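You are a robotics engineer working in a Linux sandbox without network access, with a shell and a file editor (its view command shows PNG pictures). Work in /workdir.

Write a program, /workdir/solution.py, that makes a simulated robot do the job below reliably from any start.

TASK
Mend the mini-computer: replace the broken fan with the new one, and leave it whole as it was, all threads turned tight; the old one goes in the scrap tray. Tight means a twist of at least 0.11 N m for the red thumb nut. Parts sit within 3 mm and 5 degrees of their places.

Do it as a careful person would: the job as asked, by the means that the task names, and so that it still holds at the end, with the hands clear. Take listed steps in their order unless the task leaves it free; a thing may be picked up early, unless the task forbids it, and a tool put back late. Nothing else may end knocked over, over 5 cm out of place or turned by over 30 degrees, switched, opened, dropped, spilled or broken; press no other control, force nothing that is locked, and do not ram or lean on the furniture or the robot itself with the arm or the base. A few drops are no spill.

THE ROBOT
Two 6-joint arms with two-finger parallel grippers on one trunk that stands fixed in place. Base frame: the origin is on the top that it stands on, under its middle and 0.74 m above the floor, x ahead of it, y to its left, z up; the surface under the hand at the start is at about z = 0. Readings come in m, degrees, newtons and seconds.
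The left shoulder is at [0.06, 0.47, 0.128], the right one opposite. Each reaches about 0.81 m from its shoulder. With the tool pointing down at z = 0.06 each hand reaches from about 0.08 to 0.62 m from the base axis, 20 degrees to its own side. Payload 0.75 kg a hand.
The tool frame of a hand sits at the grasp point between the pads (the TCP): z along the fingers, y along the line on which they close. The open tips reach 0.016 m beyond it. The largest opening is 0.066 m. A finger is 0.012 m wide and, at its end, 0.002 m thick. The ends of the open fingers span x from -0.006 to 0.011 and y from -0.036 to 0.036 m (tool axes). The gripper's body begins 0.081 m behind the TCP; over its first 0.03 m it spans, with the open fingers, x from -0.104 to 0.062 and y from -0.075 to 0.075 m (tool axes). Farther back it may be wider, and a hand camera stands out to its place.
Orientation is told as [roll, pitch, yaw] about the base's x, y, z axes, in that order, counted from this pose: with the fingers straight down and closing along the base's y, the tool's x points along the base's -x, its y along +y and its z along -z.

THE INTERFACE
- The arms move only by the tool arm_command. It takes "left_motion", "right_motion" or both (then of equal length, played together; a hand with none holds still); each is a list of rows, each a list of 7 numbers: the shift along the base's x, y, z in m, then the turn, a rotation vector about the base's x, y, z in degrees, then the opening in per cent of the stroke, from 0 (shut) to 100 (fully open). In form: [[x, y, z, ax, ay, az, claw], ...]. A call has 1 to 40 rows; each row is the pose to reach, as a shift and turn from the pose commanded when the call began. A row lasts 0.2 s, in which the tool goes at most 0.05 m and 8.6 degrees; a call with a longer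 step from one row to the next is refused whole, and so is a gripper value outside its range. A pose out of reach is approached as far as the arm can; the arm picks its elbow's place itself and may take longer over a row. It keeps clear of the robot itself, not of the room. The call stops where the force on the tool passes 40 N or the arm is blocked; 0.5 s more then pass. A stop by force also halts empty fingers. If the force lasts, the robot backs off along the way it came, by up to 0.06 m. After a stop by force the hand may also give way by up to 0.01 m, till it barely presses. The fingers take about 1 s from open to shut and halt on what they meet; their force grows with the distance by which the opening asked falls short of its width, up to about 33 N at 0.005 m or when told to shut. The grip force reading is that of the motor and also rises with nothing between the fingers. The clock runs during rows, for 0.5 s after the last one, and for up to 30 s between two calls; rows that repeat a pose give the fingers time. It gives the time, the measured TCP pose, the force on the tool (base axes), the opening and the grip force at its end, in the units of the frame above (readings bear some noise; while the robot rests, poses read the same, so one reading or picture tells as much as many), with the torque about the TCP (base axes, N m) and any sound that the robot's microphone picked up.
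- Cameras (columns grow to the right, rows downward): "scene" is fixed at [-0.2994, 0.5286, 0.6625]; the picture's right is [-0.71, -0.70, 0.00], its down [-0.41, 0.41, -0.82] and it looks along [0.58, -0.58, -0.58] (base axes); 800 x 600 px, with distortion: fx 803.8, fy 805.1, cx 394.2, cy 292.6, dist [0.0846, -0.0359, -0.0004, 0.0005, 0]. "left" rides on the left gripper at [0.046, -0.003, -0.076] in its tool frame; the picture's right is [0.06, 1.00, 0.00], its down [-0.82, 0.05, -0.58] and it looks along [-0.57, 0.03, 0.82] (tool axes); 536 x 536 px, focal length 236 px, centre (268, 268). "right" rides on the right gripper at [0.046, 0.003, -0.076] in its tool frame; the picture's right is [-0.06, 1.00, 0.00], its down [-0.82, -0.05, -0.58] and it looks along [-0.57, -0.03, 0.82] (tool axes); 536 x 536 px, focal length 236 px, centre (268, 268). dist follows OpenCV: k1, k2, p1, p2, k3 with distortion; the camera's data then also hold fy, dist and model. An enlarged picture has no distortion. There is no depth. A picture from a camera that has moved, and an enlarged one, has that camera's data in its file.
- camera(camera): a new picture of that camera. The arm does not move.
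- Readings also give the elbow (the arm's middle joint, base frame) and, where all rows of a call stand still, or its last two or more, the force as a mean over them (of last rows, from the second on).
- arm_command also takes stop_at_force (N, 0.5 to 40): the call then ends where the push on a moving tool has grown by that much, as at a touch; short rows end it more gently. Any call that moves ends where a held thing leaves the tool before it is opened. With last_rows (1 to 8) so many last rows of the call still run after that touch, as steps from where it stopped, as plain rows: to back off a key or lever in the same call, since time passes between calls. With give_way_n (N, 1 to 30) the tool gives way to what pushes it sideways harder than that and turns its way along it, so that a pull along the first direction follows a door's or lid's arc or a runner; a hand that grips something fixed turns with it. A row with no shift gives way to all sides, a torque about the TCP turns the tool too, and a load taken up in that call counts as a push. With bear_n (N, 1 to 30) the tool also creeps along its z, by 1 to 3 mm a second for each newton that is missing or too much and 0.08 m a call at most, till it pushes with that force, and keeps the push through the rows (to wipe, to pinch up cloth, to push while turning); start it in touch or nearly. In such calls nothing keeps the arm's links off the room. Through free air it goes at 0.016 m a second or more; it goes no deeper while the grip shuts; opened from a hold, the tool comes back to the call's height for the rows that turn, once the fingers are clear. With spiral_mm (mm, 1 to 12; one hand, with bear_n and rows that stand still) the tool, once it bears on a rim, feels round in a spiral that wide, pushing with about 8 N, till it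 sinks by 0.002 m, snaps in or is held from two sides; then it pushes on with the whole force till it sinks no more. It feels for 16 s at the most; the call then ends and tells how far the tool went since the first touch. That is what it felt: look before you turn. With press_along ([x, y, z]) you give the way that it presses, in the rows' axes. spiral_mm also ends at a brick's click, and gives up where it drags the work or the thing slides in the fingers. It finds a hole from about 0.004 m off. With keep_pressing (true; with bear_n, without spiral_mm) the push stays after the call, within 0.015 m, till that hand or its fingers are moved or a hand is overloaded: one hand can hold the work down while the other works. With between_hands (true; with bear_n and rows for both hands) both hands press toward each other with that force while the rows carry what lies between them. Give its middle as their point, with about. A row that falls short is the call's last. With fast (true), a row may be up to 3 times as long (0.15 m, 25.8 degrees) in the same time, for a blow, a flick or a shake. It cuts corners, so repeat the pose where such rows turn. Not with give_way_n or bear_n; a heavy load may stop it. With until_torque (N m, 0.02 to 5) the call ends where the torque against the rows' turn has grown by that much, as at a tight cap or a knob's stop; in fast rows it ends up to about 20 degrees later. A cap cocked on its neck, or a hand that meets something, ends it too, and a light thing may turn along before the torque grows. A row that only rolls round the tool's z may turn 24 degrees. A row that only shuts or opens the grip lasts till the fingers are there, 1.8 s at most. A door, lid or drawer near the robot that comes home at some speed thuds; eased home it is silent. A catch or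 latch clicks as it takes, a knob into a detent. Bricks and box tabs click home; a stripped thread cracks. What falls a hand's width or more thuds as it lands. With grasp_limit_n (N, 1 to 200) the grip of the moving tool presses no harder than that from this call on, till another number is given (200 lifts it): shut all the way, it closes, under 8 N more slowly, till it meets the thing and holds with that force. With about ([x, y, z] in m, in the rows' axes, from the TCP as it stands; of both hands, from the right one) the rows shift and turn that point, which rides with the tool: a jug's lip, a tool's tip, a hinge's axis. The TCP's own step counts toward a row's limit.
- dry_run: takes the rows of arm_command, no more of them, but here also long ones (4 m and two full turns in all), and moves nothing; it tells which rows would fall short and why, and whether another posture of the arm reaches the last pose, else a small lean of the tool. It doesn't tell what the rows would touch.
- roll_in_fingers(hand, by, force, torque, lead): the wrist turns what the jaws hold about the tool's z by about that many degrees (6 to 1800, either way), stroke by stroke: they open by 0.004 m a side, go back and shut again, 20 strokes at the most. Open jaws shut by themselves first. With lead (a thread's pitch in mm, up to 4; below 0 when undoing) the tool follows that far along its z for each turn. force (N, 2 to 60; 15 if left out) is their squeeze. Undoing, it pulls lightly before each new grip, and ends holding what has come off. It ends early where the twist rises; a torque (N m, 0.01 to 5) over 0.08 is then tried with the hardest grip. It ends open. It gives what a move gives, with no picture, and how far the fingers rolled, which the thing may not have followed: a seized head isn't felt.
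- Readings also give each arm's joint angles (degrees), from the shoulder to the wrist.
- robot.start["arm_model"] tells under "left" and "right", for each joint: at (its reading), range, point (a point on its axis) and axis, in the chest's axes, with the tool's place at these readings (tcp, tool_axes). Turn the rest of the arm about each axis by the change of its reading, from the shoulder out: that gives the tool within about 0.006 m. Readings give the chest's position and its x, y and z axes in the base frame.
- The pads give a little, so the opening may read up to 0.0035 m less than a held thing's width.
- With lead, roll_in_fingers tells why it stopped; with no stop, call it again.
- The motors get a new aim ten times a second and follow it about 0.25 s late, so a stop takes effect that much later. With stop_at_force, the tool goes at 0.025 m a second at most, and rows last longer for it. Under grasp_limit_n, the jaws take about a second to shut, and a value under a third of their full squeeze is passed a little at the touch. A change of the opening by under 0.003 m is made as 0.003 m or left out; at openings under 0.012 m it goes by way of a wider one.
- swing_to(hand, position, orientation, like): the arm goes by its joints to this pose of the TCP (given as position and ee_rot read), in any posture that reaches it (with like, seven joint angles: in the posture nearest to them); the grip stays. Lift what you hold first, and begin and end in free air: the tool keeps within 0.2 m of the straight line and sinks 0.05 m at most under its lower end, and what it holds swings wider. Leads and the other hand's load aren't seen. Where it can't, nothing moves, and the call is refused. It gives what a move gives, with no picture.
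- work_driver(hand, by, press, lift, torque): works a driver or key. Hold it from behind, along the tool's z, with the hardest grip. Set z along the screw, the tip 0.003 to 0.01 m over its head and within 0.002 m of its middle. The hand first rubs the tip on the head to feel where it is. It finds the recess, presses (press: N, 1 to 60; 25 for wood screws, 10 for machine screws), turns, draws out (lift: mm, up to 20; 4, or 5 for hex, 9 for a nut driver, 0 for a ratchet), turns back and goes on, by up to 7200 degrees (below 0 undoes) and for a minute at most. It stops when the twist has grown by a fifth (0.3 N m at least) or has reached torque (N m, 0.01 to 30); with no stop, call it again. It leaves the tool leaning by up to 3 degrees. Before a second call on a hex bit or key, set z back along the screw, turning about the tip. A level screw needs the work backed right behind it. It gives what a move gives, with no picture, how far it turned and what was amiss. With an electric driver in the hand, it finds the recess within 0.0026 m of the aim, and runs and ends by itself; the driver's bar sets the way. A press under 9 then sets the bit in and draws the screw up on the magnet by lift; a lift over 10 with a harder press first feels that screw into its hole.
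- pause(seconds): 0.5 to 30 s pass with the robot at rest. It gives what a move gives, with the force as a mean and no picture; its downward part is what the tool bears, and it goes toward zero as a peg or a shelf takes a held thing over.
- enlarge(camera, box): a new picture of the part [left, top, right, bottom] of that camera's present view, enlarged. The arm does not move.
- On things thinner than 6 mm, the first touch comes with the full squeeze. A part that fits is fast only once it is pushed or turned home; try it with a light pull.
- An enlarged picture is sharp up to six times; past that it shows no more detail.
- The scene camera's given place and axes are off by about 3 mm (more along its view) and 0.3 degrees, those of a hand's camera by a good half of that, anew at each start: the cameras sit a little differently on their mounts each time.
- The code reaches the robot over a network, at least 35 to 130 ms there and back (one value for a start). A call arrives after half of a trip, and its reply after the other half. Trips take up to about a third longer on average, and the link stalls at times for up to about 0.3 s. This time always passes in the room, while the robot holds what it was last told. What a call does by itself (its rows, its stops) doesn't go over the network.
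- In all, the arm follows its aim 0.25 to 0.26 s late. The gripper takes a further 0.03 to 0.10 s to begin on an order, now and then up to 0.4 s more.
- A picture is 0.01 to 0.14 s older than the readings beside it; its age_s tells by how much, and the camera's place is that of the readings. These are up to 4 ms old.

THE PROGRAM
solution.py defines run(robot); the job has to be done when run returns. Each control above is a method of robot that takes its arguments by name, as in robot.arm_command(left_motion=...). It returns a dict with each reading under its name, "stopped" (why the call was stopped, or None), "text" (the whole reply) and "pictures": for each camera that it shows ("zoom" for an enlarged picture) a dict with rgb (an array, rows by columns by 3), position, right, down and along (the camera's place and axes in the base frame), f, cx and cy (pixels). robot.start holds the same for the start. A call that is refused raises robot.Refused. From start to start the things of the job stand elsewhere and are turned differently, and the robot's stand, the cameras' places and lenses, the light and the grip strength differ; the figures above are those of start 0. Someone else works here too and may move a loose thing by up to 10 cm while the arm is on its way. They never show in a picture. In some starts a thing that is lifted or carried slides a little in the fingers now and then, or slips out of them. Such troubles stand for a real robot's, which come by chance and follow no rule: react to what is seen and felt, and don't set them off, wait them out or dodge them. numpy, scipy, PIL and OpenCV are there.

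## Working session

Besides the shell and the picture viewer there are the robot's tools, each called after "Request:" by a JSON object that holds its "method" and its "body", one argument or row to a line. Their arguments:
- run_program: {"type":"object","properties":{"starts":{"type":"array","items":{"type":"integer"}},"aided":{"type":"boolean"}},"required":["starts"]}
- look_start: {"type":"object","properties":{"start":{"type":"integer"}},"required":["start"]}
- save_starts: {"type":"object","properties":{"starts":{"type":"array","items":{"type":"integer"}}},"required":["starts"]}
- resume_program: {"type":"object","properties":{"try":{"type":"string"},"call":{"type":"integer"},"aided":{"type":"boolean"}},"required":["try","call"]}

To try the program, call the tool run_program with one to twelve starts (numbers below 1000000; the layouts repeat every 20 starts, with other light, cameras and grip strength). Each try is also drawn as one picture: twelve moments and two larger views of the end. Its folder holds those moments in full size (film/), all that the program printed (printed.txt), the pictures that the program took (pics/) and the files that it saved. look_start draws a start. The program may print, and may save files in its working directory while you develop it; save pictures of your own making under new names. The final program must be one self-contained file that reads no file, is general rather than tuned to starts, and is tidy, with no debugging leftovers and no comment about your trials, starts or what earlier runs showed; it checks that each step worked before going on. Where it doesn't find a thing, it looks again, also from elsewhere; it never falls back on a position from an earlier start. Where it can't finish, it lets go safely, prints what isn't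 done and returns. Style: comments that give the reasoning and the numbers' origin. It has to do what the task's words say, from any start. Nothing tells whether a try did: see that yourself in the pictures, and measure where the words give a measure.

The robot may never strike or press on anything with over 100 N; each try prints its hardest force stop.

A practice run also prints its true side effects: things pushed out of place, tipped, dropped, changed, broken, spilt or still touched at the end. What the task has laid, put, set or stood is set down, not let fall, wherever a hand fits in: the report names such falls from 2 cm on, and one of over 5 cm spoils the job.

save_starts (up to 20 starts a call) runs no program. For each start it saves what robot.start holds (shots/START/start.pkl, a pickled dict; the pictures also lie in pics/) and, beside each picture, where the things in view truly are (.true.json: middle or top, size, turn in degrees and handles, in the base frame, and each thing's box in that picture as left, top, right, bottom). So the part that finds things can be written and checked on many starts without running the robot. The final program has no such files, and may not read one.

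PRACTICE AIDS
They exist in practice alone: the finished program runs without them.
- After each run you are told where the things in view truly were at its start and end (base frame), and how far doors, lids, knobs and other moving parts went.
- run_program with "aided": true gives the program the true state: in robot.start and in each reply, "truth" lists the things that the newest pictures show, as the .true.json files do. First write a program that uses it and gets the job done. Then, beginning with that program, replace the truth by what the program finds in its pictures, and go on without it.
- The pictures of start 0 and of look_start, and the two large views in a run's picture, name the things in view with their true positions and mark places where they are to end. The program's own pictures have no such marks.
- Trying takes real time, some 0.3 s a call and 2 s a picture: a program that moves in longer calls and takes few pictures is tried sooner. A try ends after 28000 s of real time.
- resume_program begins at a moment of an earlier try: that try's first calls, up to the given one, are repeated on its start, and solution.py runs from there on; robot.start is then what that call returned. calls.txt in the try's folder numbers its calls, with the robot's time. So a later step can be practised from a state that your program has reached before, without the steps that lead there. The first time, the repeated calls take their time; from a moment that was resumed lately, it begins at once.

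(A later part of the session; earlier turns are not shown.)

```bash
cd /workdir; cat src/50_bench.py src/55_look.py
```

```text
# ---------------------------------------------------------------- the things

class Missing(Mishap):
    """A thing isn't where it was thought to be."""

    def __init__(self, thing, what="isn't where it was"):
        super().__init__(f"the {thing.name} {what}")
        thing.lost = True


class Thing:
    """A thing that lies on the bench, or on another thing with which it then moves. It is askew
    when it lies at a slant or on something where it doesn't belong."""

    def __init__(self, name, shape):
        self.name, self.shape = name, shape
        # Till it is found, it counts as lying off the bench.
        self.lay(pose((2, 0, 0)))
        self.lost, self.was_seen, self.searches = True, False, 0

    @property
    def pose(self):
        return self.on.pose @ self.local if self.on else self.local

    def lay(self, local, on=None, askew=False):
        self.local, self.on, self.askew = local, on, askew
        self.lost, self.was_seen = False, True

    def seen_at(self, T):
        if self.on:
            self.on.seen_at(T @ inv(self.local))
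        else:
            self.lay(T)

    def relief(self, points, margin):
        """Its height at these points, or 0 beside it. It is taken as wider by margin."""
        T, blocks = self.pose, self.shape.blocks
        if self.askew:
            cloud = apply(T, self.shape.cloud)
            low, high = cloud.min(0), cloud.max(0)
            T, blocks = pose((low + high) / 2 * [1, 1, 0]), np.array([[0, 0, *(high - low)[:2] / 2, high[2]]])
        off = abs(apply(inv(T), points)[..., None, :2] - blocks[:, :2])
        return ((off < blocks[:, 2:4] + margin).all(-1) * (T[2, 3] + blocks[:, 4])).max(-1)


class Part(Thing):
    """A thing that is taken, with its seat in the case and how far over that it first meets the
    case (mm). While it is flipped, its shape and pose are those of its underside."""

    def __init__(self, name, shape, underside, seat, entry):
        super().__init__(name, shape)
        self.other_side, self.flipped = underside, False
        self.seat, self.entry = pose(np.array(seat) * MM), entry * MM
        # Whether it was found to be snapped in or screwed tight.
        self.fast = False

    def turn_over(self):
        """Describe it by its other side."""
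        self.local = self.local @ pose((0, 0, self.shape.top), (180, 0, 0))
        self.shape, self.other_side, self.flipped = self.other_side, self.shape, not self.flipped

    @property
    def opening(self):
        """The fingers' opening on their way to it; there is less room round a fallen part."""
        return min(self.shape.width + (12 if self.askew else 18) * MM, STROKE)

    def grasp(self, yaw, lean=0, aside=0):
        """The tool's pose in the part's frame, leaning about the line on which the fingers close.
        The pads' middle is 2.5 mm from the TCP, but a nut has to sit on the roll axis."""
        ahead = 2.5 * MM if self.shape.period else 0.3 * MM
        height = self.shape.tips + 2.5 * MM * abs(np.sin(np.radians(lean)))
        return (flat(0, 0, height, yaw) @ pose((aside, 0, 0), (0, lean, 0))
                @ FINGERS_DOWN @ pose((-ahead, 0, -TIPS)))

    def grasps(self, square):
        """The grasps with their costs, the plainest first. The hand's camera looks along the
        fingers at 27 degrees, so it would lose sight of the part at a greater negative lean."""
        # With its corner toward the hand's camera, the lid leaves two sides of the case in view.
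        yaws = np.arange(0, 360, 90 if self.shape.period else 45) + 45 * (self.shape is LID_SHAPE)
        leans = [0] if square else [0, 15, -15, 30, -30, 42, 55, 70, 85]
        asides = {0} if square else {0, self.shape.play, -self.shape.play}
        return sorted(((abs(lean) / 45 + abs(aside) / 0.02, self.grasp(yaw, lean, aside))
                       for yaw in yaws for lean in leans for aside in asides), key=lambda pair: pair[0])


# ---------------------------------------------------------------- the bench, and getting about on it

# The bench top in front of the robot, as a grid of cells.
CELL = 5 * MM
CELLS = np.mgrid[-20:125, -125:126, 0:1][..., 0].transpose(1, 2, 0) * CELL
# An awkwardness that rules a pose out.
IMPOSSIBLE = 15


def at_cells(grid, points):
    i = np.round((points[..., :2] - CELLS[0, 0, :2]) / CELL).astype(int)
    return grid[np.clip(i[..., 0], 0, grid.shape[0] - 1), np.clip(i[..., 1], 0, grid.shape[1] - 1)]


def cells_from(arm, offset=0):
    return norm(CELLS + offset - arm.shoulder[:3, 3], axis=-1)


class Bench:
    """Where the things are, where there is room, and how a hand gets from place to place."""

    def __init__(self, robot):
        self.link = Link(robot)
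        self.arms = [Arm(self.link, side) for side in ("left", "right")]
        self.case, self.tray = Thing("case", CASE_SHAPE), Thing("scrap tray", TRAY_SHAPE)
        self.lid = Part("lid", LID_SHAPE, None, (0, 0, 42), 11)
        self.duct = Part("air duct", DUCT_SHAPE, None, (0, 0, 32), 4)
        self.old_fan = Part("broken fan", OLD_FAN_SHAPE, None, (0, 0, 24), 3.5)
        self.new_fan = Part("new fan", NEW_FAN_SHAPE, None, (0, 0, 24), 3.5)
        # A nut's seat is where it rests loose on its thread's start.
        self.nuts = [Part("thumb nut", NUT_SHAPE, None, (*stud, 50), 3) for stud in STUDS]
        for part in (self.lid, self.duct, self.old_fan):
            part.lay(part.seat, self.case)
        for nut in self.nuts:
            nut.lay(raised(nut.seat, -THREAD), self.case)
        self.things = [self.case, self.tray, self.lid, self.duct, self.old_fan, self.new_fan, *self.nuts]
        # The cells seen to be bare, and those with something on them that isn't part of the job.
        self.bare, self.strange = np.zeros((2, *CELLS.shape[:2]), bool)

    def ground(self, points, margin, but=None):
        """The height of the known things at these points, without one and what lies on it."""
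        loads = [arm.load for arm in self.arms]
        return np.max([thing.relief(points, margin) for thing in self.things
                       if thing not in loads and not (but and but in (thing, thing.on))], axis=0)

    def spare_room(self, thing, yaw):
        """For each cell, the room that would be left round a thing put there at this yaw."""
        own_place = (thing.relief(CELLS, 0.025) > 0) & (self.ground(CELLS, 0.025, thing) == 0)
        # The trunk stands at the origin, and a hand needs room beside it.
        free = (self.bare | own_place) & (self.ground(CELLS, 0, thing) == 0) & (norm(CELLS, axis=-1) > 0.085)
        outside, inside = (cv2.distanceTransform(np.pad(cells, 1).astype(np.uint8), cv2.DIST_L2, 5)
                           for cells in (free, ~free))
        room = (outside - inside)[1:-1, 1:-1] * CELL
        under = np.mgrid[-1:1:5j, -1:1:5j, 0:1].reshape(3, -1).T * thing.shape.body.max(0)
        return at_cells(room, CELLS[:, :, None] + apply(spun(yaw), under)).min(-1) - 0.012

    def spot(self, part, giver, taker):
        """A free place near a part, where giver can set it down and taker work on it, or None."""
        yaw, small = yaw_of(self.case.pose), part is not self.lid
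        spare = self.spare_room(part, yaw)
        # The fingers stand out beyond a small part, by up to 28 mm.
        cost = (norm(CELLS - part.pose[:3, 3] * [1, 1, 0], axis=-1)
                - 3 * np.minimum(spare, 0.025 + 0.016 * small) - small * 20 * np.minimum(spare, 0.016))
        cost[spare <= 0] = np.inf
        # A hand that leans gets farther, but what is seated in the case has to be taken squarely.
        for arm, farthest in ((giver, REACH + 0.07 * (not part.on)), (taker, REACH - 0.01)):
            reach = cells_from(arm)
            cost += 2 * np.maximum(reach - 0.48, 0) + 20 * np.maximum(reach - REACH + 0.028, 0)
            cost[(reach < 0.24) | (reach > farthest)] = np.inf
        if giver is taker is self.arms[0]:
            # What both arms reach stays free for handing things over.
            cost += 2 * np.maximum(REACH + part.shape.radius + 0.03 - cells_from(self.arms[1]), 0)
        return flat(*CELLS.reshape(-1, 3)[cost.argmin()], yaw) if cost.min() < np.inf else None

    def awkwardness(self, arm, T, part, limit=IMPOSSIBLE):
        """How much a tool pose, with the fingers open round a part, crowds the things about it and
        the arm's own limits. Up to about 1 it is comfortable; from limit on it isn't worked out."""
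        fingers, hand = apply(T, finger_points(part.opening)), apply(T, HAND_POINTS)
        cost = ((tilt_of(T @ FINGERS_DOWN) / 45) ** 2 + (max(arm.stretch(T) - 0.572, 0) / 0.015) ** 2
                + 3 * at_cells(self.strange, fingers).mean() + 2 * at_cells(self.strange, hand).mean()
                + max(0.06 - norm(hand[:, :2], axis=1).min(), 0) / 0.01)
        if cost < limit:
            cost += max((self.ground(hand, 0.02, part) - hand[:, 2]).max() + 0.01, 0) / 0.003
        for margin, weight in ((0, 3), (2 * MM, 1.5), (5 * MM, 0.5)):
            if cost < limit:
                depth = (self.ground(fingers, margin, part) - fingers[:, 2]).max()
                cost += weight * np.clip(depth / (4 * MM), 0, 1.5)
        q = arm.solve(T) if cost < limit else None
        return np.inf if q is None or abs(q[5]) > ROLL - 5 else cost + 0.3 * (q[5] / ROLL) ** 2

    def safe_height(self, arm, T):
        """How high the TCP has to go to T, so that the hand and its load pass 14 mm over all."""
        points = [finger_points(arm.value("grip_width")), HAND_POINTS]
        points = np.vstack(points + ([apply(arm.grip, arm.load.shape.cloud)] if arm.load else []))
        start, end, height = arm.joints, arm.solve_leaning(T), 0.0
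        for q in np.linspace(start, end, 2 + int(apart(arm.tool, T) / 0.03 + abs(end - start).max() / 20)):
            tool = arm.corrected(arm.chain.forward(q))
            at = apply(tool, points)
            height = max(height, tool[2, 3] + (self.ground(at, 0.03) - at[:, 2]).max())
        return height + 0.014

    def travel(self, arm, T):
        """Take the tool to T over the things on the way, but no higher than they call for."""
        here = arm.tool
        if apart(here, T) > 0.015 or norm(gap(here, T)[3:]) > 10:
            low = self.safe_height(arm, T)
            if here[2, 3] < low:
                arm.go(raised(here, low - here[2, 3]))
            arm.get_in_step()
            if max(here[2, 3], T[2, 3]) > 0.2:
                # The way from and to home leads over tall things that aren't part of the job.
                end = arm.within(here if T[2, 3] > 0.2 else T, 0.48)
                arm.go(raised(end, 0.19 - end[2, 3]))
            arm.recall_error(T)
            if T[2, 3] < low:
                arm.go(raised(T, low - T[2, 3]))
        arm.go(T)

    def go_home(self, arm):
        if norm(gap(arm.tool, arm.home)[:3]) > 0.03:
            self.travel(arm, arm.home)

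    def clear_for(self, arm):
        """Only one arm works at a time; the other waits at home."""
        for other in self.arms:
            if other is not arm:
                self.go_home(other)

    def arm_for(self, *places):
        """The first arm that reaches all these places with its fingers straight down, or None."""
        for margin in (0.025, 0):
            for arm in self.arms:
                if all(arm.reaches(T, margin) for T in places):
                    return arm
        return None

    def nearest_arm(self, T):
        return min(self.arms, key=lambda arm: apart(arm.shoulder, T))


# ---------------------------------------------------------------- finding the things

def bare_cells(view):
    """The cells that show as bare bench: the largest patch of the picture without any edge."""
    light = np.log(cv2.GaussianBlur(view.smooth, (0, 0), 1.2)).mean(-1)
    steep = np.hypot(*(cv2.Sobel(light, -1, *d) / 8 for d in ((1, 0), (0, 1))))
    even = cv2.erode(((steep < 0.016) & (view.hidden == 0)).astype(np.uint8), np.ones((3, 3)))
    k, seen = view.index(view.project(CELLS))
    patch = cv2.connectedComponents(even, connectivity=4)[1].ravel()[k] * seen
    return patch == 1 + np.bincount(patch.ravel(), minlength=2)[1:].argmax()


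def box_round(view, point, radius):
    """The square of a picture that shows all within radius of a point."""
    half = min(radius / view.pixel_size(point), view.size[0] / 2)
    middle = np.clip(view.project(point), half, view.size - half)
    return [int(v) for v in (*(middle - half), *(middle + half))]


class Sight(Bench):
    """Finds the things, and keeps their poses up to date."""

    def landmark(self, thing):
        """The thing whose fit tells best where this one is."""
        if self.case in (thing, thing.on):
            return self.lid if self.lid.on else self.case
        return thing

    def without_twin(self, view, thing):
        """The view with the other nut hidden, so that one isn't taken for the other."""
        for nut in self.nuts:
            if thing in self.nuts and nut is not thing and not nut.lost:
                view.hide(apply(nut.pose, nut.shape.body * [1.3, 1.3, 1]))
        return view

    def survey(self):
        """With both hands out of the way, map the bare bench and find what is lost."""
        for arm in self.arms:
            self.go_home(arm)
        scene = View(self.link.call("camera", camera="scene")["pictures"]["scene"])
        bare = np.any([bare_cells(view) for view in [scene] + [arm.view() for arm in self.arms]], axis=0)
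        self.bare = cv2.morphologyEx(bare.astype(np.uint8), cv2.MORPH_CLOSE, np.ones((3, 3))) > 0
        for thing in self.things:
            if thing.lost:
                thing.searches += 1
                if not (isinstance(thing, Part) and thing.was_seen and self.hunt(thing)):
                    self.find(thing, scene)
        self.strange = ~self.bare & (self.ground(CELLS, 0.03) == 0)

    def find(self, thing, scene):
        """Search all the work area for a thing that lies level: in the scene picture, then from
        the hands at several places. The scene picture, which may mislead, is left out every other time."""
        mark = self.landmark(thing)
        shape = {NEW_FAN_SHAPE: FAR_NEW_FAN_SHAPE, OLD_FAN_SHAPE: FAR_OLD_FAN_SHAPE}.get(mark.shape, mark.shape)
        if mark is self.lid and all(nut.on for nut in self.nuts):
            shape = SHUT_SHAPE
        height = mark.pose[2, 3] if mark.on else 0
        # Once the case is known, its two diagonals mustn't be mixed up.
        turn = 12 if self.case in (mark, mark.on) and not all(nut.on for nut in self.nuts) else 90
        places = [None] * (thing.searches % 2) + [(0.25, 0.2), (0.38, 0.25), (0.2, 0.05), (0.36, 0.05),
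                                                  (0.2, -0.1), (0.36, -0.12), (0.25, 0.38)]
        for place in places:
            guess = flat(*(place or (0.28, 0.06)), height, yaw_of(mark.pose))
            view, doubt = scene, [0.12, 0.12, 3 * MM, 0.4, 0.4, turn]
            if place:
                arm = self.nearest_arm(guess)
                self.clear_for(arm)
                arm.set_fingers(STROKE)
                self.travel(arm, flat(*place, 0.18, 0) @ FINGERS_DOWN)
                view, doubt = arm.view(), arm.doubt(guess, 0.06, turn)
            fit = locate(self.without_twin(view, thing), shape, guess, doubt)
            if fit.match > 0.9 * shape.sure and fit.shown > 0.6:
                mark.seen_at(levelled(fit.pose, height))
                return
        raise Missing(thing, "is nowhere to be seen")

    def hunt(self, part):
        """Search for a part in any pose round where it fell or was last seen: from above, then
        from all sides. Gives whether it was found."""
        arm, (x, y) = self.nearest_arm(part.pose), part.pose[:2, 3]
        arm = self.arms[0] if self.arms[0].reaches(part.pose) else arm
        point, radius = np.array([x, y, 0.02]), 0.1 if part.searches % 3 else 0.16
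        self.clear_for(arm)
        arm.set_fingers(STROKE)
        # The camera looks under the gripper's body, so from the side that body is toward the part.
        above, aside = ([flat(x, y, 0.16, yaw + 50 * part.searches) @ FINGERS_DOWN @ pose((off, 0, 0))
                         for yaw in (0, 180, 90, 270)] for off in (0, 0.12))
        poses = [[arm.within(T, REACH - 0.035) for T in group] for group in (above, aside)]
        above, aside = ([T for T in group if self.awkwardness(arm, T, part) < 4] for group in poses)
        best = None
        for T in above[:2] + aside:
            self.travel(arm, T)
            view = arm.view()
            self.level(arm, view)
            view = self.without_twin(arm.view(box_round(view, point, radius + part.shape.radius / 2)), part)
            for shape in filter(None, (part.shape, part.other_side)):
                fit = locate_askew(view, shape, point, radius)
                lowest = apply(fit.pose, shape.body)[:, 2].min()
                score = fit.match / shape.sure * (fit.shown > 0.55 and -0.015 < lowest < 0.065)
                if score > (best[0] if best else 0.9):
                    best = score, shape, fit.pose
            if best and best[0] > 1.15:
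                break
        if best:
            _, shape, T = best
            if shape is not part.shape:
                part.turn_over()
            self.note(part, max((T @ spun(yaw) for yaw in range(0, 360, shape.period or 360)),
                                key=lambda T: np.sum((T * part.pose)[:3, :3])))
        return bool(best)

    def misfit(self, part, T):
        """How far a part at T is from its seat, in shares of the 3 mm and 5 degrees allowed."""
        miss = gap(self.case.pose @ part.seat, T)
        yaw = wrap(miss[5], part.shape.period) if part.shape.period else 0
        return max(norm(miss[:2]) / (3 * MM), abs(miss[2]) / (3 * MM), tilt_of(T) / 5, abs(yaw) / 5)

    def note(self, part, T):
        """Take a part to lie at T: in its seat, flat on the bench, or askew."""
        if not part.flipped and self.misfit(part, T) < 1:
            part.lay(part.seat, self.case)
        elif tilt_of(T) < 7 and abs(T[2, 3]) < 8 * MM and not self.ground(T[:3, 3], 0, part):
            part.lay(levelled(T, 0))
        else:
            part.lay(T, askew=True)

    def level(self, arm, view):
        """Correct the arm's error by the case or the tray, if one of them is well in view."""
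        for large in (self.landmark(self.case), self.tray):
            fit = locate(view, large.shape, large.pose, arm.doubt(large.pose, 8 * MM, 3))
            if fit.match > large.shape.sure and fit.shown > 0.6:
                large.seen_at(arm.level_by(view, fit, large.pose[2, 3]))
                break

    def look(self, arm, thing, shift=2 * MM, mark=None):
        """Correct a thing's pose, and the arm's error, by a picture from where the hand is."""
        mark = mark or self.landmark(thing)
        shape = mark.shape
        view = self.without_twin(arm.view(CLOSE_UP if mark in self.nuts else None), mark)
        # A small thing's own fit is too poor in tilt, so a large one nearby has to give it.
        small = shape.radius < 0.05
        if mark not in self.nuts and (mark.askew or small and arm.doubt(mark.pose, 0, 0)[3] > 1):
            self.level(arm, view)
        if mark.askew:
            fit = locate(view, shape, mark.pose, np.array([shift] * 3 + [1000 * shift] * 3))
            if fit.match < shape.sure:
                fit = max(fit, locate_askew(view, shape, mark.pose[:3, 3], 0.03), key=Fit.worth)
        else:
            steady = np.where(small, [1, 1, 1, 0.1, 0.1, 1], 1)
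            fit = locate(view, shape, mark.pose, arm.doubt(mark.pose, shift, 2 + 300 * shift) * steady)
            if fit.match < shape.sure:
                # Someone may have moved it by up to 0.1 m.
                far = locate(view, shape, mark.pose, [0.04, 0.04, 4 * MM, 2.5, 2.5, 12] * steady)
                if far.match > shape.sure and far.shown > 0.55:
                    fit = far
        if fit.match < 0.75 * shape.sure or fit.shown < 0.1:
            raise Missing(mark.on or mark)
        if mark.askew:
            mark.lay(fit.pose, askew=True)
        else:
            mark.seen_at(arm.level_by(view, fit, mark.pose[2, 3], tilt=not small))
        return view

    def overlook(self, arm, T):
        """Take a hand, turned as in T, to where its camera sees the whole case, and look."""
        T = pose(self.case.pose[:3, 3] + 0.15 * UP - T[:3, 3]) @ T @ pose((-0.01, 0, 0))
        self.travel(arm, arm.within(T, REACH - 0.025))
        return self.look(arm, self.case, 8 * MM)

    def check_seat(self, part, view):
        """Make sure by this view that a part lies in its seat."""
        fit = locate(view, part.shape, part.pose, np.array([2 * MM, 2 * MM, 2 * MM, 2, 2, 3]))
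        if fit.match < 0.75 * part.shape.sure or self.misfit(part, fit.pose) > 1:
            part.lay(fit.pose, askew=True)
            part.fast = False
            raise Missing(part, "doesn't lie in its place")
```

```bash
cd /workdir; cat src/60_handling.py
```

```text
# ---------------------------------------------------------------- taking and placing parts

# How far to the side, in the tool's frame, the lid is held to look past it at the case.
PEEK = 0.05


class Handling(Sight):
    """Takes parts and sets them down."""

    def turned(self, part, T):
        """The poses in which a part may lie at T. The lid and the duct keep the way they face."""
        step = 360 if part in (self.lid, self.duct) else part.shape.period or 45
        return [T @ spun(yaw) for yaw in range(0, 360, step)]

    def lying_at(self, part, spot):
        """The ways to set a part down at a spot, the best first. One that is far from level may
        have to be let go at a slant, and a flipped one is stood on edge to get at its other side."""
        yaws = (0, 90, -90, 180) if part is self.lid else (0, 45, -45, 90, -90, 135, -135, 180)
        slants = (90, 0) if part.flipped else (0, 20) if part.askew else (0,)
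        goals = []
        for slant in slants:
            for spin in range(0, 360, 360 if not slant else 90 if part.shape.period else 45):
                T = pose(turn=(slant, 0, 0)) @ spun(spin)
                body = apply(T, part.shape.body)
                T = pose(-np.r_[body.mean(0)[:2], body[:, 2].min()]) @ T
                goals += [spot @ spun(yaw) @ T for yaw in yaws]
        return goals

    def fuss(self, part, goal):
        """The cost of the work that is left if a part is set down at goal."""
        if part.flipped:
            return 0 if part is self.old_fan else (90 - tilt_of(goal)) / 20
        turn = abs(wrap(yaw_of(goal) - yaw_of(self.case.pose))) * (part in (self.lid, self.duct))
        return tilt_of(goal) / 15 + turn / 180

    def easiest(self, arm, part, grasp, goals, limit=IMPOSSIBLE):
        """The least cost with which this grasp sets a part down at one of the goals, and that goal."""
        best = limit, goals[0]
        for goal in goals:
            cost, T = self.fuss(part, goal), goal @ grasp
            if part is self.lid and goal[2, 3] > 0.04 and not part.on:
                cost += (max(arm.stretch(raised(T, 0.025) @ pose((-PEEK, 0, 0))) - 0.58, 0) / 0.005) ** 2
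            cost += self.awkwardness(arm, T, part, best[0] - cost)
            if cost < best[0]:
                best = cost, goal
        return best

    def best_grasp(self, arm, part, goals, square):
        """The least cost of taking a part to one of the goals, and the grasp for it."""
        best = IMPOSSIBLE, None
        for cost, grasp in part.grasps(square):
            if cost < best[0]:
                cost += self.awkwardness(arm, part.pose @ grasp, part, best[0] - cost)
            if cost < best[0]:
                limit = best[0] - cost
                rest = self.easiest(arm, part, grasp, goals, limit)[0]
                if rest < limit:
                    best = cost + rest, grasp
        return best

    def choose(self, part, goals_of, square):
        """The least cost of taking a part to a goal, and the arm for it. goals_of holds each arm's goals."""
        return min(((self.best_grasp(arm, part, goals, square)[0] + 0.5 * self.arms.index(arm), arm)
                    for arm, goals in goals_of.items()), key=lambda pair: pair[0], default=(np.inf, None))

    def approach(self, arm, part, grasp_for):
        """Bring the open fingers over a part till it is seen where it was expected."""
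        self.clear_for(arm)
        arm.set_fingers(part.opening)
        for _ in range(4):
            grasp = grasp_for()
            if grasp is None:
                break
            expected = part.pose @ grasp
            if part.on is self.case:
                self.overlook(arm, expected)
            else:
                self.travel(arm, drawn_back(expected, 0.05))
                self.look(arm, part, 8 * MM)
            change, expected = gap(expected, part.pose @ grasp), part.pose @ grasp
            if norm(change[:3]) < 0.025 and norm(change[3:]) < 12:
                arm.go(drawn_back(expected, 0.02))
                self.look(arm, part, 4 * MM, part if part in self.nuts else None)
                change = gap(expected, part.pose @ grasp)
                if norm(change[:3]) < 0.012 and norm(change[3:]) < 12:
                    return grasp
        raise Mishap(f"the {arm.side} hand can't get at the {part.name}")

    def shut_on(self, arm, part):
        """The pads give, so the opening reads up to 3.5 mm less than the part's width."""
        if not -4.5 * MM < arm.set_fingers(0) - part.shape.width < 2.5 * MM:
            arm.set_fingers(part.opening)
            raise Missing(part.on or part, "isn't between the fingers")

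    def grip(self, arm, part, goals, square):
        grasp = self.approach(arm, part, lambda: self.best_grasp(arm, part, goals, square)[1])
        T = part.pose @ grasp
        arm.settle(drawn_back(T, 0.014), 2 * MM, height=3 * MM)
        if not part.askew:
            arm.settle(T, 2 * MM)
        elif arm.lower(T, 9 * MM, MM, -T[:3, 2]) > 4 * MM:
            raise Missing(part, "lies where the fingers don't fit")
        arm.relax()
        self.shut_on(arm, part)

    def lift(self, arm, part):
        """Lift a gripped part off, and make sure that the case stays behind."""
        arm.load, arm.grip = part, inv(arm.tool) @ part.pose
        arm.grip[1, 3] = 0
        start, was_on = arm.tool, part.on
        part.lay(part.pose, askew=part.askew)
        part.fast = False
        arm.go(raised(start, 0.008), step=3 * MM, free=False)
        arm.go(raised(start, 0.02), step=0.01)
        view = arm.view()
        if was_on and part is not self.lid:
            mark = self.landmark(self.case)
            fit = locate(view, mark.shape, raised(mark.pose, 4 * MM), [3 * MM, 3 * MM, 5 * MM, 3, 3, 3])
            if fit.pose[2, 3] - mark.pose[2, 3] > 5 * MM and fit.match > mark.shape.sure:
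                arm.go(start, step=3 * MM, free=False)
                part.lay(part.seat, self.case)
                self.let_go(arm)
                raise Mishap(f"the {part.name} didn't come off")

    def take(self, arm, part, goals, square):
        self.grip(arm, part, goals, square)
        self.lift(arm, part)

    def let_go(self, arm):
        """Ease the push, open the fingers and draw them back clear of the part."""
        arm.load = None
        arm.relax()
        if arm.opening == 0:
            arm.set_fingers(arm.value("grip_width") + 16 * MM)
        arm.go(drawn_back(arm.tool, 0.03), step=0.01)

    def set_down(self, arm, goals):
        """Set the load down on the level ground at the easiest of the goals, and let go."""
        part = arm.load
        goal = self.easiest(arm, part, inv(arm.grip), goals)[1]
        self.travel(arm, raised(goal, 0.02) @ inv(arm.grip))
        arm.view()
        T = goal @ inv(arm.grip)
        doubt = min(3 * arm.doubt(T, 0, 0)[2], 9 * MM)
        arm.go(raised(T, doubt + 4 * MM), step=0.01)
        if arm.lower(T, doubt + MM, doubt + 9 * MM) > 13 * MM:
            arm.go(raised(T, 0.03))
            self.bare &= norm(CELLS - goal[:3, 3], axis=-1) > part.shape.radius
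            raise Mishap(f"something lies where the {part.name} was to go")
        T = arm.tool @ arm.grip
        if tilt_of(goal) > 45:
            part.lay(T, askew=True)
            part.turn_over()
            self.let_go(arm)
        else:
            part.lay(levelled(T, goal[2, 3] * (tilt_of(goal) < 1)))
            self.let_go(arm)
            self.look(arm, part, 4 * MM)

    def put_aside(self, part, takers=()):
        """Set a part on a free spot, if possible within reach of one of the takers."""
        self.survey()
        goals_of = {}
        for arm in self.arms:
            taker = arm if arm in takers or not takers or part.flipped else takers[0]
            for spot in (self.spot(part, arm, taker), self.spot(part, arm, arm)):
                if spot is not None:
                    goals_of.setdefault(arm, self.lying_at(part, spot))
        cost, arm = self.choose(part, goals_of, bool(part.on))
        if cost >= IMPOSSIBLE:
            raise Mishap(f"there is no way to put the {part.name} aside")
        self.take(arm, part, goals_of[arm], bool(part.on))
        self.set_down(arm, goals_of[arm])

    def make_ready(self, part, goal, seated):
        """Move a part till one arm can take it straight to the goal, and give that arm. If it is
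        to be seated there, it has to lie flat and be taken squarely."""
        takers = [arm for arm in self.arms if arm.reaches(goal)] or [self.nearest_arm(goal)]
        for tries in range(5):
            if not (seated and (part.askew or part.flipped)):
                goals_of = {arm: self.turned(part, goal) for arm in self.arms}
                cost, arm = self.choose(part, goals_of, seated or bool(part.on))
                if cost < (IMPOSSIBLE if tries else 5):
                    return arm
            self.put_aside(part, takers)
        raise Mishap(f"the {part.name} can't be taken to its place")

    def shift_case(self, by):
        self.case.local = pose(by * [1, 1, 0]) @ self.case.local

    def slide_case(self, goal):
        """Slide the case by the boss on its lid; it is too heavy for a hand to lift."""
        goals = [goal @ self.lid.seat]
        cost, arm = self.choose(self.lid, {arm: goals for arm in self.arms}, False)
        if cost >= IMPOSSIBLE:
            raise Mishap("the case is out of reach")
        way = goal[:3, 3] - self.case.pose[:3, 3]
        self.grip(arm, self.lid, goals, False)
        start, lead = arm.tool, np.zeros(3)
        for _ in range(4):
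            # The drag holds the soft arm back, so the aim leads by what is still missing.
            arm.go(pose(way + lead) @ start, step=5 * MM, free=False)
            short = (way - (arm.tool - start)[:3, 3]) * [1, 1, 0]
            lead += short
            if norm(short) < 3 * MM:
                break
        self.shift_case((arm.tool - start)[:3, 3])
        self.let_go(arm)
        self.look(arm, self.case, 4 * MM)

    def aim(self, arm, tool_at):
        """Measure where the load's seat is from close by. tool_at gives the tool's pose that puts
        the load some height over the seat."""
        part = arm.load
        if part is self.lid:
            # The lid hides the case. It is looked past from two places to one side, and what the
            # distance does to the result is reckoned back to no distance.
            seen = []
            for aside, shift in ((PEEK, 5 * MM), (PEEK / 2, 1.5 * MM)):
                self.travel(arm, tool_at(part.entry + 4 * MM) @ pose((-aside, 0, 0)))
                self.look(arm, self.case, shift)
                seen.append(self.case.pose[:3, 3])
            self.shift_case(seen[1] - seen[0])
        elif part in self.nuts:
            # The lid has play on the studs, so the stud itself is sought, just above the held nut.
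            self.look(arm, self.case, 4 * MM)
            arm.settle(tool_at(0.026), 2 * MM, height=2 * MM)
            stud = raised(self.case.pose @ part.seat, -THREAD)
            fit = locate(arm.view(CLOSE_UP), STUD_SHAPE, stud, [MM, MM, 0.1 * MM, 0.1, 0.1, 0.1])
            if fit.match > STUD_SHAPE.sure and fit.shown > 0.5:
                self.shift_case(fit.pose[:3, 3] - stud[:3, 3])
        else:
            arm.settle(tool_at(part.entry + 6 * MM), 2 * MM, height=2 * MM)
            self.look(arm, self.case)
        if not arm.grip_seen:
            raise Mishap(f"the {part.name} sits badly in the fingers")

    def height_over_seat(self, arm):
        """How far the load is over its seat, by a picture that shows both."""
        if arm.load is not self.lid:
            self.look(arm, self.case)
        return (inv(self.case.pose @ arm.load.seat) @ arm.tool @ arm.grip)[2, 3]

    def enter(self, arm):
        """Lower the load into its seat in the case. Gives the tool's pose with the load seated."""
        part = arm.load
        goals = self.turned(part, self.case.pose @ part.seat)
        if part in self.nuts:
            # Only the grille tells the height at a corner of the lid, so the camera has to be on that side.
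            goals = [goal for goal in goals if (arm.grip @ inv(goal) @ self.case.pose)[0, 3] > 0.04]
        seat = inv(self.case.pose) @ self.easiest(arm, part, inv(arm.grip), goals)[1]

        def tool_at(height):
            return raised(self.case.pose @ seat, height) @ inv(arm.grip)

        if part is not self.lid:
            self.travel(arm, tool_at(0.026 if part in self.nuts else 0.04))
            self.look(arm, self.case, 6 * MM)
        for _ in range(5):
            self.aim(arm, tool_at)
            arm.go(tool_at(part.entry + 8 * MM), step=0.01)
            arm.settle(tool_at(part.entry + 2 * MM), 0.6 * MM, part.shape.radius, 1.5 * MM)
            arm.lower(tool_at(0), part.entry - MM, 5 * MM)
            if self.height_over_seat(arm) < 0.6 * part.entry:
                return tool_at(0)
            arm.go(raised(arm.tool, 6 * MM), step=3 * MM, free=False)
        raise Mishap(f"the {part.name} doesn't go into its place")
```

```bash
cd /workdir; cat src/70_job.py; cat dev/hook.py; cat dev/log.py; cat dev/util.py
```

```text
# ---------------------------------------------------------------- the job

# One stroke of the wrist on a nut, in degrees.
STROKE_TURN = 160
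# The task asks for 0.11 N m; the roll joint's friction makes the reading unsure by 0.04 N m.
TIGHT = 0.15


class Repair(Handling):
    def __init__(self, robot):
        super().__init__(robot)
        self.case_was_at = None

    def look_around(self):
        self.survey()
        # The arm with more bare bench round it takes the case apart, as it has room for the parts.
        self.arms.sort(key=lambda arm: -self.bare[cells_from(arm) < 0.5].sum())
        self.case_was_at = self.case.pose

    def bring_case_within_reach(self):
        """Slide the closed case a little, if the arms can't work on it where it stands."""
        if self.arms[0].reaches(self.case.pose, 0.005) and all(self.arm_for(
                self.case.pose @ nut.seat) for nut in self.nuts):
            return
        self.survey()
        here, yaw = self.case.pose[:3, 3], yaw_of(self.case.pose)
        spare, way = self.spare_room(self.case, yaw), norm(CELLS - here, axis=-1)
        # The strokes on the nuts shift the case by up to 15 mm, which has to leave it within reach.
        beyond = np.max([np.min([cells_from(arm, apply(spun(yaw), nut.seat[:3, 3] * [1, 1, 0]))
                                 for arm in self.arms], 0) for nut in self.nuts], 0) - (REACH - 0.02)
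        cost = way + 10 * np.maximum(beyond, 0) + np.min([
            0.1 * i + 10 * np.maximum(cells_from(arm) - (REACH - 0.025), 0) for i, arm in enumerate(self.arms)], 0)
        for share in (1, 0.7, 0.4):
            cost[at_cells(spare, here + share * (CELLS - here)) <= min(at_cells(spare, here), 0) - CELL] = np.inf
        if way.ravel()[cost.argmin()] > 0.01:
            self.slide_case(flat(*CELLS.reshape(-1, 3)[cost.argmin()], yaw))

    def over_nut(self, nut, yaw):
        return pose(nut.pose[:3, 3]) @ nut.grasp(yaw)

    def stroke_yaw(self, arm, nut):
        """The tool's yaw in the middle of the least awkward stroke."""
        def cost(yaw):
            q = arm.solve(self.over_nut(nut, yaw))
            if q is None or abs(q[5]) > ROLL - 10 - STROKE_TURN / 2:
                return np.inf
            return sum(self.awkwardness(arm, self.over_nut(nut, yaw + STROKE_TURN * share), nut)
                       for share in (-0.5, -0.25, 0, 0.25, 0.5))

        return min(range(0, 360, 20), key=cost)

    def centre_on(self, arm, nut, yaw):
        """Put the roll axis on the nut's, or each stroke would drag the case about.
        Gives the nut's height over the lid as seen."""
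        fit = locate(arm.view(CLOSE_UP), NUT_SHAPE, nut.pose, [2 * MM, 2 * MM, 2 * MM, 0.1, 0.1, 0.1])
        if fit.match < NUT_SHAPE.sure:
            raise Missing(self.case)
        self.shift_case(fit.pose[:3, 3] - nut.pose[:3, 3])
        arm.settle(self.over_nut(nut, yaw), 1.2 * MM, 0, 1.8 * MM)
        return fit.pose[2, 3] - nut.seat[2, 3] + THREAD

    def turn_nut(self, arm, nut, angle, **options):
        """Grip a nut and turn it. Gives how far the hand turned, and whether the twist stopped it."""
        self.shut_on(arm, nut)
        before = arm.joints[5]
        reply = arm.roll(angle, **options)
        turned = np.sign(angle) * abs(arm.joints[5] - before)
        top = nut.seat[2, 3]
        nut.local = levelled(nut.seat, np.clip(nut.local[2, 3] + PITCH * turned / 360, top - THREAD, top))
        return turned, "torque" in (reply["stopped"] or "")

    def turn_back(self, arm, nut, turned):
        arm.set_fingers(nut.shape.width + 12 * MM)
        arm.roll(-turned)

    def arm_for_nut(self, nut):
        arm = self.arm_for(self.case.pose @ nut.seat)
        if not arm:
            raise Mishap("a nut is out of reach")
        return arm

    def come_over_nut(self, arm, nut, side):
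        """Bring a hand over a nut on its stud, at one end of its stroke. Gives the tool's yaw."""
        yaw = self.stroke_yaw(arm, nut) + side * STROKE_TURN / 2
        self.approach(arm, nut, lambda: inv(nut.pose) @ self.over_nut(nut, yaw))
        arm.settle(raised(self.over_nut(nut, yaw), 0.014), 2 * MM, height=3 * MM)
        arm.go(self.over_nut(nut, yaw), step=0.01)
        return yaw

    def unscrew(self, nut):
        self.survey()
        arm = self.arm_for_nut(nut)
        spot = self.spot(nut, arm, arm)
        if spot is None:
            raise Mishap("there is no room for a nut")
        yaw = self.come_over_nut(arm, nut, -1)
        # Once the nut is at the top of its thread, half a turn more makes sure that it is off.
        for _ in range(30):
            height = self.centre_on(arm, nut, yaw)
            at_top = nut.local[2, 3] > nut.seat[2, 3] - 1e-6
            if at_top and height < THREAD - 1.5 * MM:
                nut.local, at_top = raised(nut.seat, height - THREAD), False
            self.turn_nut(arm, nut, STROKE_TURN)
            if at_top:
                self.lift(arm, nut)
                self.set_down(arm, self.lying_at(nut, spot))
                return
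            self.turn_back(arm, nut, STROKE_TURN)
        raise Mishap("a nut doesn't come off")

    def remove(self, part):
        """Take a part off the case and lay it on the bench."""
        if part.on and self.lid.on:
            self.bring_case_within_reach()
        if part.on and part in self.nuts:
            self.unscrew(part)
        else:
            self.put_aside(part)

    def scrap(self, fan):
        def goals():
            return self.turned(fan, raised(self.tray.pose, TRAY_FLOOR))

        arm = self.make_ready(fan, goals()[0], False)
        self.take(arm, fan, goals(), bool(fan.on))
        goal = self.easiest(arm, fan, inv(arm.grip), goals())[1]
        self.travel(arm, raised(goal, 0.05) @ inv(arm.grip))
        self.look(arm, self.tray, 8 * MM)
        self.set_down(arm, goals())
        if apart(fan.pose, self.tray.pose) > 0.025:
            raise Missing(fan, "doesn't lie in the tray")
        fan.lay(inv(self.tray.pose) @ fan.pose, self.tray)

    def fetch(self, part):
        """Get a part into a hand that reaches its seat, once that is seen to be ready for it."""
        arm = self.make_ready(part, self.case.pose @ part.seat, True)
        goals = self.turned(part, self.case.pose @ part.seat)
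        grasp = self.best_grasp(arm, part, goals, True)[1]
        self.clear_for(arm)
        arm.set_fingers(STROKE)
        view = self.overlook(arm, self.easiest(arm, part, grasp, goals)[1] @ grasp)
        under = {self.duct: self.new_fan, self.lid: self.duct}.get(part)
        if under:
            self.check_seat(under, arm.view(box_round(view, under.pose[:3, 3], 0.05)))
        self.take(arm, part, self.turned(part, self.case.pose @ part.seat), True)
        return arm

    def fit(self, part):
        """Put a part in its place in the case, and see that it lies there."""
        if part.on:
            self.put_aside(part)
        arm = self.fetch(part)
        self.link.heard = ""
        T = self.enter(arm)
        if part is self.new_fan:
            # A push fit goes home under 30 N at the most, and is heard to snap.
            for depth in range(6, 31, 3):
                if "snap" in self.link.heard or arm.value("ft_force")[2] > 30:
                    break
                arm.go(raised(T, -depth * MM), free=False)
            part.fast = "snap" in self.link.heard
        part.lay(part.seat, self.case)
        self.let_go(arm)
        self.check_seat(part, arm.view() if part is self.lid else self.look(arm, self.case))
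        if part is self.new_fan and not part.fast:
            raise Mishap("the new fan didn't snap in")

    def screw_on(self, nut):
        self.bring_case_within_reach()
        if not nut.on:
            arm = self.fetch(nut)
            self.enter(arm)
            nut.lay(nut.seat, self.case)
            self.let_go(arm)
        arm = self.arm_for_nut(nut)
        yaw, stops = self.come_over_nut(arm, nut, 1), 0
        for stroke in range(30):
            height = self.centre_on(arm, nut, yaw)
            if stroke > 8 and height > THREAD - MM:
                nut.local = nut.seat
                arm.go(raised(arm.tool, 0.03))
                self.unscrew(nut)
                raise Mishap("a nut didn't catch its thread")
            # A stop comes 0.25 s late and the twist grows by 0.005 N m a degree, so the last turn is slow.
            low = min(height, nut.local[2, 3] - nut.seat[2, 3] + THREAD) < 0.8 * PITCH
            angle, pace = (STROKE_TURN / 2, 4) if low else (STROKE_TURN, 23)
            turned, tight = self.turn_nut(arm, nut, -angle, pace=pace, until_torque=TIGHT)
            # It counts as tight when it is down on the lid and has stood the twist in two grips running.
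            stops = stops + 1 if tight and height < 1.5 * MM else 0
            if stops == 2:
                nut.fast = True
                self.let_go(arm)
                return
            self.turn_back(arm, nut, turned)
        raise Mishap("a nut doesn't get tight")

    def open_steps(self):
        """The steps that are left to do, as far as is known, by name."""
        if self.case_was_at is None:
            return [("the whole repair", self.look_around)]
        steps, named = [], dict(zip(self.nuts, ("first nut", "second nut")))
        for part in (*self.nuts, self.lid, self.duct):
            if not self.new_fan.fast and (part.on or part.askew and self.old_fan.on is self.case):
                steps.append((f"taking off the {named.get(part, part.name)}", partial(self.remove, part)))
        if self.old_fan.on is not self.tray:
            steps.append(("scrapping the broken fan", partial(self.scrap, self.old_fan)))
        for part in (self.new_fan, self.duct, self.lid):
            if not (self.new_fan.fast and part.on):
                steps.append((f"fitting the {part.name}", partial(self.fit, part)))
        for nut in self.nuts:
            if not nut.fast:
                steps.append((f"tightening the {named[nut]}", partial(self.screw_on, nut)))
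        if apart(self.case.pose, self.case_was_at) > 0.025:
            steps.append(("sliding the case back", partial(self.slide_case, self.case_was_at)))
        return steps

    def empty_hand(self, arm):
        """Set down what a hand carries, or let go of what it grips."""
        if arm.load:
            spot = self.spot(arm.load, arm, arm)
            if spot is None:
                raise Mishap(f"there is no room for the {arm.load.name}")
            self.set_down(arm, self.lying_at(arm.load, spot))
        elif arm.tool[2, 3] < 0.12:
            self.let_go(arm)

    def recover(self):
        for arm in self.arms:
            self.empty_hand(arm)
        self.survey()

    def withdraw(self, arm):
        """Leave with an empty hand. A load that finds no place is lowered where it is till it rests."""
        with suppress(Mishap, self.link.robot.Refused):
            if arm.load:
                self.empty_hand(arm)
        with suppress(Mishap, self.link.robot.Refused):
            if arm.load:
                height = (arm.tool @ arm.grip)[2, 3]
                arm.lower(raised(arm.tool, -height), height, 5 * MM)
        with suppress(Mishap, self.link.robot.Refused):
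            if arm.opening == 0:
                self.let_go(arm)
        with suppress(Mishap, self.link.robot.Refused):
            self.go_home(arm)


def run(robot):
    repair, mishaps, shaken = Repair(robot), 0, False
    for _ in range(80):
        steps = repair.open_steps()
        if not steps or mishaps > 14:
            break
        name, step = ("clearing up", repair.recover) if shaken else steps[0]
        try:
            step()
            shaken = False
        except (Mishap, robot.Refused) as mishap:
            print(f"While {name}: {mishap}.")
            mishaps, shaken = mishaps + 1, True
    for arm in repair.arms:
        repair.withdraw(arm)
    left = [name for name, _ in repair.open_steps()]
    print("Not done: " + ", ".join(left) + "." if left else "The fan is replaced.")
# ---- development hook (not part of the program)
import pickle,time,sys,traceback
np.set_printoptions(precision=2,suppress=True,linewidth=200)
LOG=[];_call=Link.call;_locate=locate;_run=run;_T0=time.time();_state=dict(n=0)
def _where():
    f=sys._getframe(2);n=[]
    while f and f.f_code.co_name!='run':
        if f.f_code.co_name not in('<lambda>','send','drive','go','call','<listcomp>','_w'): n.append(f.f_code.co_name)
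        f=f.f_back
    return '/'.join(n[::-1])
def _c(self,control,**k):
    _state['link']=self;_state['n']+=1
    try: r=_call(self,control,**k)
    except Exception as e:
        LOG.append(dict(kind='refused',control=control,args=k,where=_where(),why=str(e)));raise
    e=dict(kind='call',n=_state['n'],control=control,args=k,where=_where(),real=time.time()-_T0,r={a:b for a,b in r.items() if a not in('pictures','text','truth')},truth=r.get('truth'),
        text=[l for l in r.get('text','').split('\n') if not l.startswith(('left','right','chest','time','truth'))])
    if 'job' in _state: e['arms']={a.side:dict(command=a.command.copy(),lag=a.lag.copy(),error=a.error.value.copy(),grip=a.grip.copy(),load=a.load and a.load.name) for a in _state['job'].arms}
    for p in r.get('pictures',{}).values():
        p['id']=len(LOG);e['pic']={a:b for a,b in p.items() if a!='rgb'}
    LOG.append(e);return r
Link.call=_c
def locate(view,shape,guess,doubt):
    t=time.time();f=_locate(view,shape,guess,doubt)
    LOG.append(dict(kind='fit',where=_where(),pic=view.data.get('id'),cam=view.pose.copy(),hidden=cv2.imencode('.png',view.hidden)[1],shape=[k for k,v in globals().items() if v is shape][0],guess=guess.copy(),doubt=np.array(doubt),pose=f.pose.copy(),match=f.match,shown=f.shown,spread=f.spread,t=time.time()-t))
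    return f
_la=locate_askew
def locate_askew(view,shape,point,radius):
    t=time.time();n=len(LOG);f=_la(view,shape,point,radius);del LOG[n:]
    LOG.append(dict(kind='fit',askew=(point,radius),where=_where()+'/ASKEW',pic=view.data.get('id'),cam=view.pose.copy(),hidden=cv2.imencode('.png',view.hidden)[1],shape=[k for k,v in globals().items() if v is shape][0],guess=pose(point),doubt=None,pose=f.pose.copy(),match=f.match,shown=f.shown,spread=f.spread,t=time.time()-t))
    return f
_ch=Handling.choose
def _c2(self,part,goals_of,square):
    t=time.time();r=_ch(self,part,goals_of,square);LOG.append(dict(kind='note',where=_where(),text='choose %s sq%d -> %.2f %s (%.1f s)'%(part.name,square,r[0],r[1] and r[1].side,time.time()-t)));return r
Handling.choose=_c2
_drive=Mover.drive
def _w(self,q,*a,**k):
    q0,lag=self.joints,self.lag.copy();r=_drive(self,q,*a,**k)
    LOG.append(dict(kind='drive',side=self.side,where=_where(),q0=q0,q=q,q1=self.joints,lag=lag,T0=self.chain.forward(q0),T=self.chain.forward(q),T1=self.read,free=k.get('free',True)));return r
Mover.drive=_w
_init=Repair.__init__
def _i(self,robot): _init(self,robot);_state['job']=self;LOG.append(dict(kind='init',mount={a.side:a.mount for a in self.arms},told={a.side:a.told_mount for a in self.arms},start={k:v for k,v in robot.start.items() if k!='pictures'}))
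Repair.__init__=_i
_mi=Mishap.__init__
def _m(self,*a): _mi(self,*a);LOG.append(dict(kind='mishap',why=str(a),where=_where()))
Mishap.__init__=_m
_sv=Sight.survey
def _s(self): _sv(self);LOG.append(dict(kind='map',bare=np.packbits(self.bare),strange=np.packbits(self.strange),poses={t.name+str(i):t.pose.copy() for i,t in enumerate(self.things)}))
Sight.survey=_s
def run(robot):
    try: _run(robot)
    finally:
        pickle.dump(LOG,open('log.pkl','wb'));print('real %.0f s, fits %.0f s'%(time.time()-_T0,sum(e['t'] for e in LOG if e['kind']=='fit')))
"""log.py run [from [to]] [-v]: prints a run's log"""
import sys;sys.path.insert(0,'/workdir/dev')
from util import *
load_src(globals(),'25');G=globals()
def load(run): return pickle.load(open(f'/workdir/runs/{run}/log.pkl','rb'))
def short(w): return '/'.join(w.split('/')[-4:])
def P(T): return '(%.1f %.1f %.1f y%.1f t%.1f)'%(*(T[:3,3]*1e3),yaw_of(T),min(tilt_of(T),180-tilt_of(T)))
if __name__=='__main__':
    a=[x for x in sys.argv[1:] if x[0]!='-'];L=load(a[0]);lo=int(a[1]) if len(a)>1 else 0;hi=int(a[2]) if len(a)>2 else 10**6;n=0;last=None
    brief='-b' in sys.argv;fits='-f' in sys.argv
    for i,e in enumerate(L):
        if e['kind']=='call': n=e['n']
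        if not lo<=n<=hi: continue
        if e['kind']=='call':
            top=e['where'].split('/')[0];r=e['r']
            if brief or fits:
                w='/'.join(e['where'].split('/')[:2])
                if brief and w!=last and not w.startswith(('unscrew/turn','unscrew/centre','screw_on/turn','screw_on/centre')): print(n,'t%.0f'%r.get('time_s',0),w)
                last=w
                if r.get('stopped') and 'until_torque' not in e['args']: print(n,'STOP',r['stopped'])
                continue
            if e['control'] in('camera','enlarge'): continue
            h=e['args'].get('hand') or ('left' if 'left_motion' in e['args'] else 'right');T=readpose(G,r,h);rows=e['args'].get(h+'_motion')
            print(n,'t%.0f'%r['time_s'],short(e['where'])[-34:],h[0],len(rows) if rows else e['control'],P(T@FINGERS_DOWN),'F',np.round(r[h+'_ft_force']).astype(int).tolist(),'Tz %.2f'%r[h+'_torque'][2],'w%.1f'%(r[h+'_grip_width']*1e3),r['stopped'] or '',r.get('heard') or '',e['text'] if '-v' in sys.argv else '')
        elif e['kind']=='fit' and not brief:
            d=gap(e['guess'],e['pose']);print('  ',n,'fit#%d'%i,short(e['where'])[-26:],e['shape'][:-6],P(e['pose']),'d',np.round(d*[1e3,1e3,1e3,1,1,1],1).tolist(),'m%.2f s%.2f'%(e['match'],e['shown']))
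        elif e['kind']=='note': print('  ',n,'NOTE',short(e['where']),e['text'])
        elif e['kind'] in('mishap','refused'): print('  ',n,e['kind'].upper(),e['where'],e['why'][:200])
import glob,pickle,json,sys
def load_src(g,upto='99'):
    for f in sorted(glob.glob('/workdir/src/*.py')):
        if f.split('/')[-1][:2]<=upto: exec(compile(open(f).read(),f,'exec'),g)
    g['np'].set_printoptions(precision=2,suppress=True,linewidth=200)
def draw(g,view,items,scale=1):
    cv2,np=g['cv2'],g['np']
    im=view.data['rgb'][:,:,::-1].copy();im=(255*(im/255)**0.8).astype(np.uint8)
    im[view.hidden>0]=(im[view.hidden>0]*0.7+[60,0,0]).astype(np.uint8)
    im=cv2.resize(im,None,fx=scale,fy=scale,interpolation=cv2.INTER_CUBIC)
    for (E,T),col in zip(items,[(0,255,0),(255,0,255),(0,255,255),(255,255,0)]*5):
        for a in view.crossing(E,T)[1]:
            if abs(a).max()<3000: cv2.circle(im,(int((a[0]+.5)*scale*16-8),int((a[1]+.5)*scale*16-8)),12,col,-1,cv2.LINE_AA,4)
    return im
def sheet(g,ims,cols,sz=None,path='/workdir/w/o.png'):
    cv2,np=g['cv2'],g['np']
    if sz: ims=[cv2.resize(i,(sz,int(sz*i.shape[0]/i.shape[1])),interpolation=cv2.INTER_AREA) for i in ims]
    H=max(i.shape[0] for i in ims);W=max(i.shape[1] for i in ims)
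    ims=[np.pad(i,((0,H-i.shape[0]),(0,W-i.shape[1]),(0,0))) for i in ims]
    while len(ims)%cols: ims.append(ims[0]*0)
    cv2.imwrite(path,np.vstack([np.hstack(ims[i:i+cols]) for i in range(0,len(ims),cols)]))
def plots(grid,cols,w=260,h=230,path='/workdir/w/o.png',line=False):
    """grid: list of (title,[(x,y),...])"""
    import cv2,numpy as np
    ims=[];C=[(0,0,220),(0,160,0),(220,0,0),(0,160,220),(200,0,200),(160,160,0),(0,0,0),(120,120,120),(0,90,140)]
    for t,S in grid:
        im=np.full((h,w,3),255,np.uint8);S=[(np.array(x,float),np.array(y,float)) for x,y in S]
        X=np.concatenate([x for x,y in S]);Y=np.concatenate([y for x,y in S]);x0,x1,y0,y1=X.min(),X.max()+1e-9,Y.min(),Y.max()+1e-9
        f=lambda x,y:(int(8+(x-x0)/(x1-x0)*(w-16)),int(h-16-(y-y0)/(y1-y0)*(h-34)))
        cv2.line(im,f(x0,0),f(x1,0),(200,200,200));cv2.line(im,f(0,y0),f(0,y1),(200,200,200))
        for i,(x,y) in enumerate(S):
            for k,(a,b) in enumerate(zip(x,y)):
                cv2.circle(im,f(a,b),2,C[i%9],-1)
                if line and k: cv2.line(im,f(x[k-1],y[k-1]),f(a,b),C[i%9])
        cv2.putText(im,f'{t} y {y0:.2f}..{y1:.2f}',(3,12),0,.42,(0,0,0));cv2.putText(im,f'x {x0:.2f}..{x1:.2f}',(3,h-3),0,.42,(0,0,0));cv2.rectangle(im,(0,0),(w,h),(0,0,0));ims.append(im)
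    while len(ims)%cols: ims.append(ims[0]*0)
    cv2.imwrite(path,np.vstack([np.hstack(ims[i:i+cols]) for i in range(0,len(ims),cols)]))
def readpose(g,r,h):
    T=g['pose'](r[h+'_position']);T[:3,:3]=g['Rotation'].from_euler('xyz',r[h+'_ee_rot'],degrees=True).as_matrix();return T@g['FINGERS_DOWN']
def rectify(g,v,T,z,half,res,c=(0,0)):
    cv2,np=g['cv2'],g['np'];a=np.arange(-half,half+1e-6,res);X,Y=np.meshgrid(a+c[0],-a+c[1])
    uv=v.project(g['apply'](T,np.stack([X,Y,0*X+z],-1)*1e-3)).astype(np.float32)
    return cv2.remap(v.data['rgb'][:,:,::-1].copy(),uv,None,cv2.INTER_CUBIC)
```

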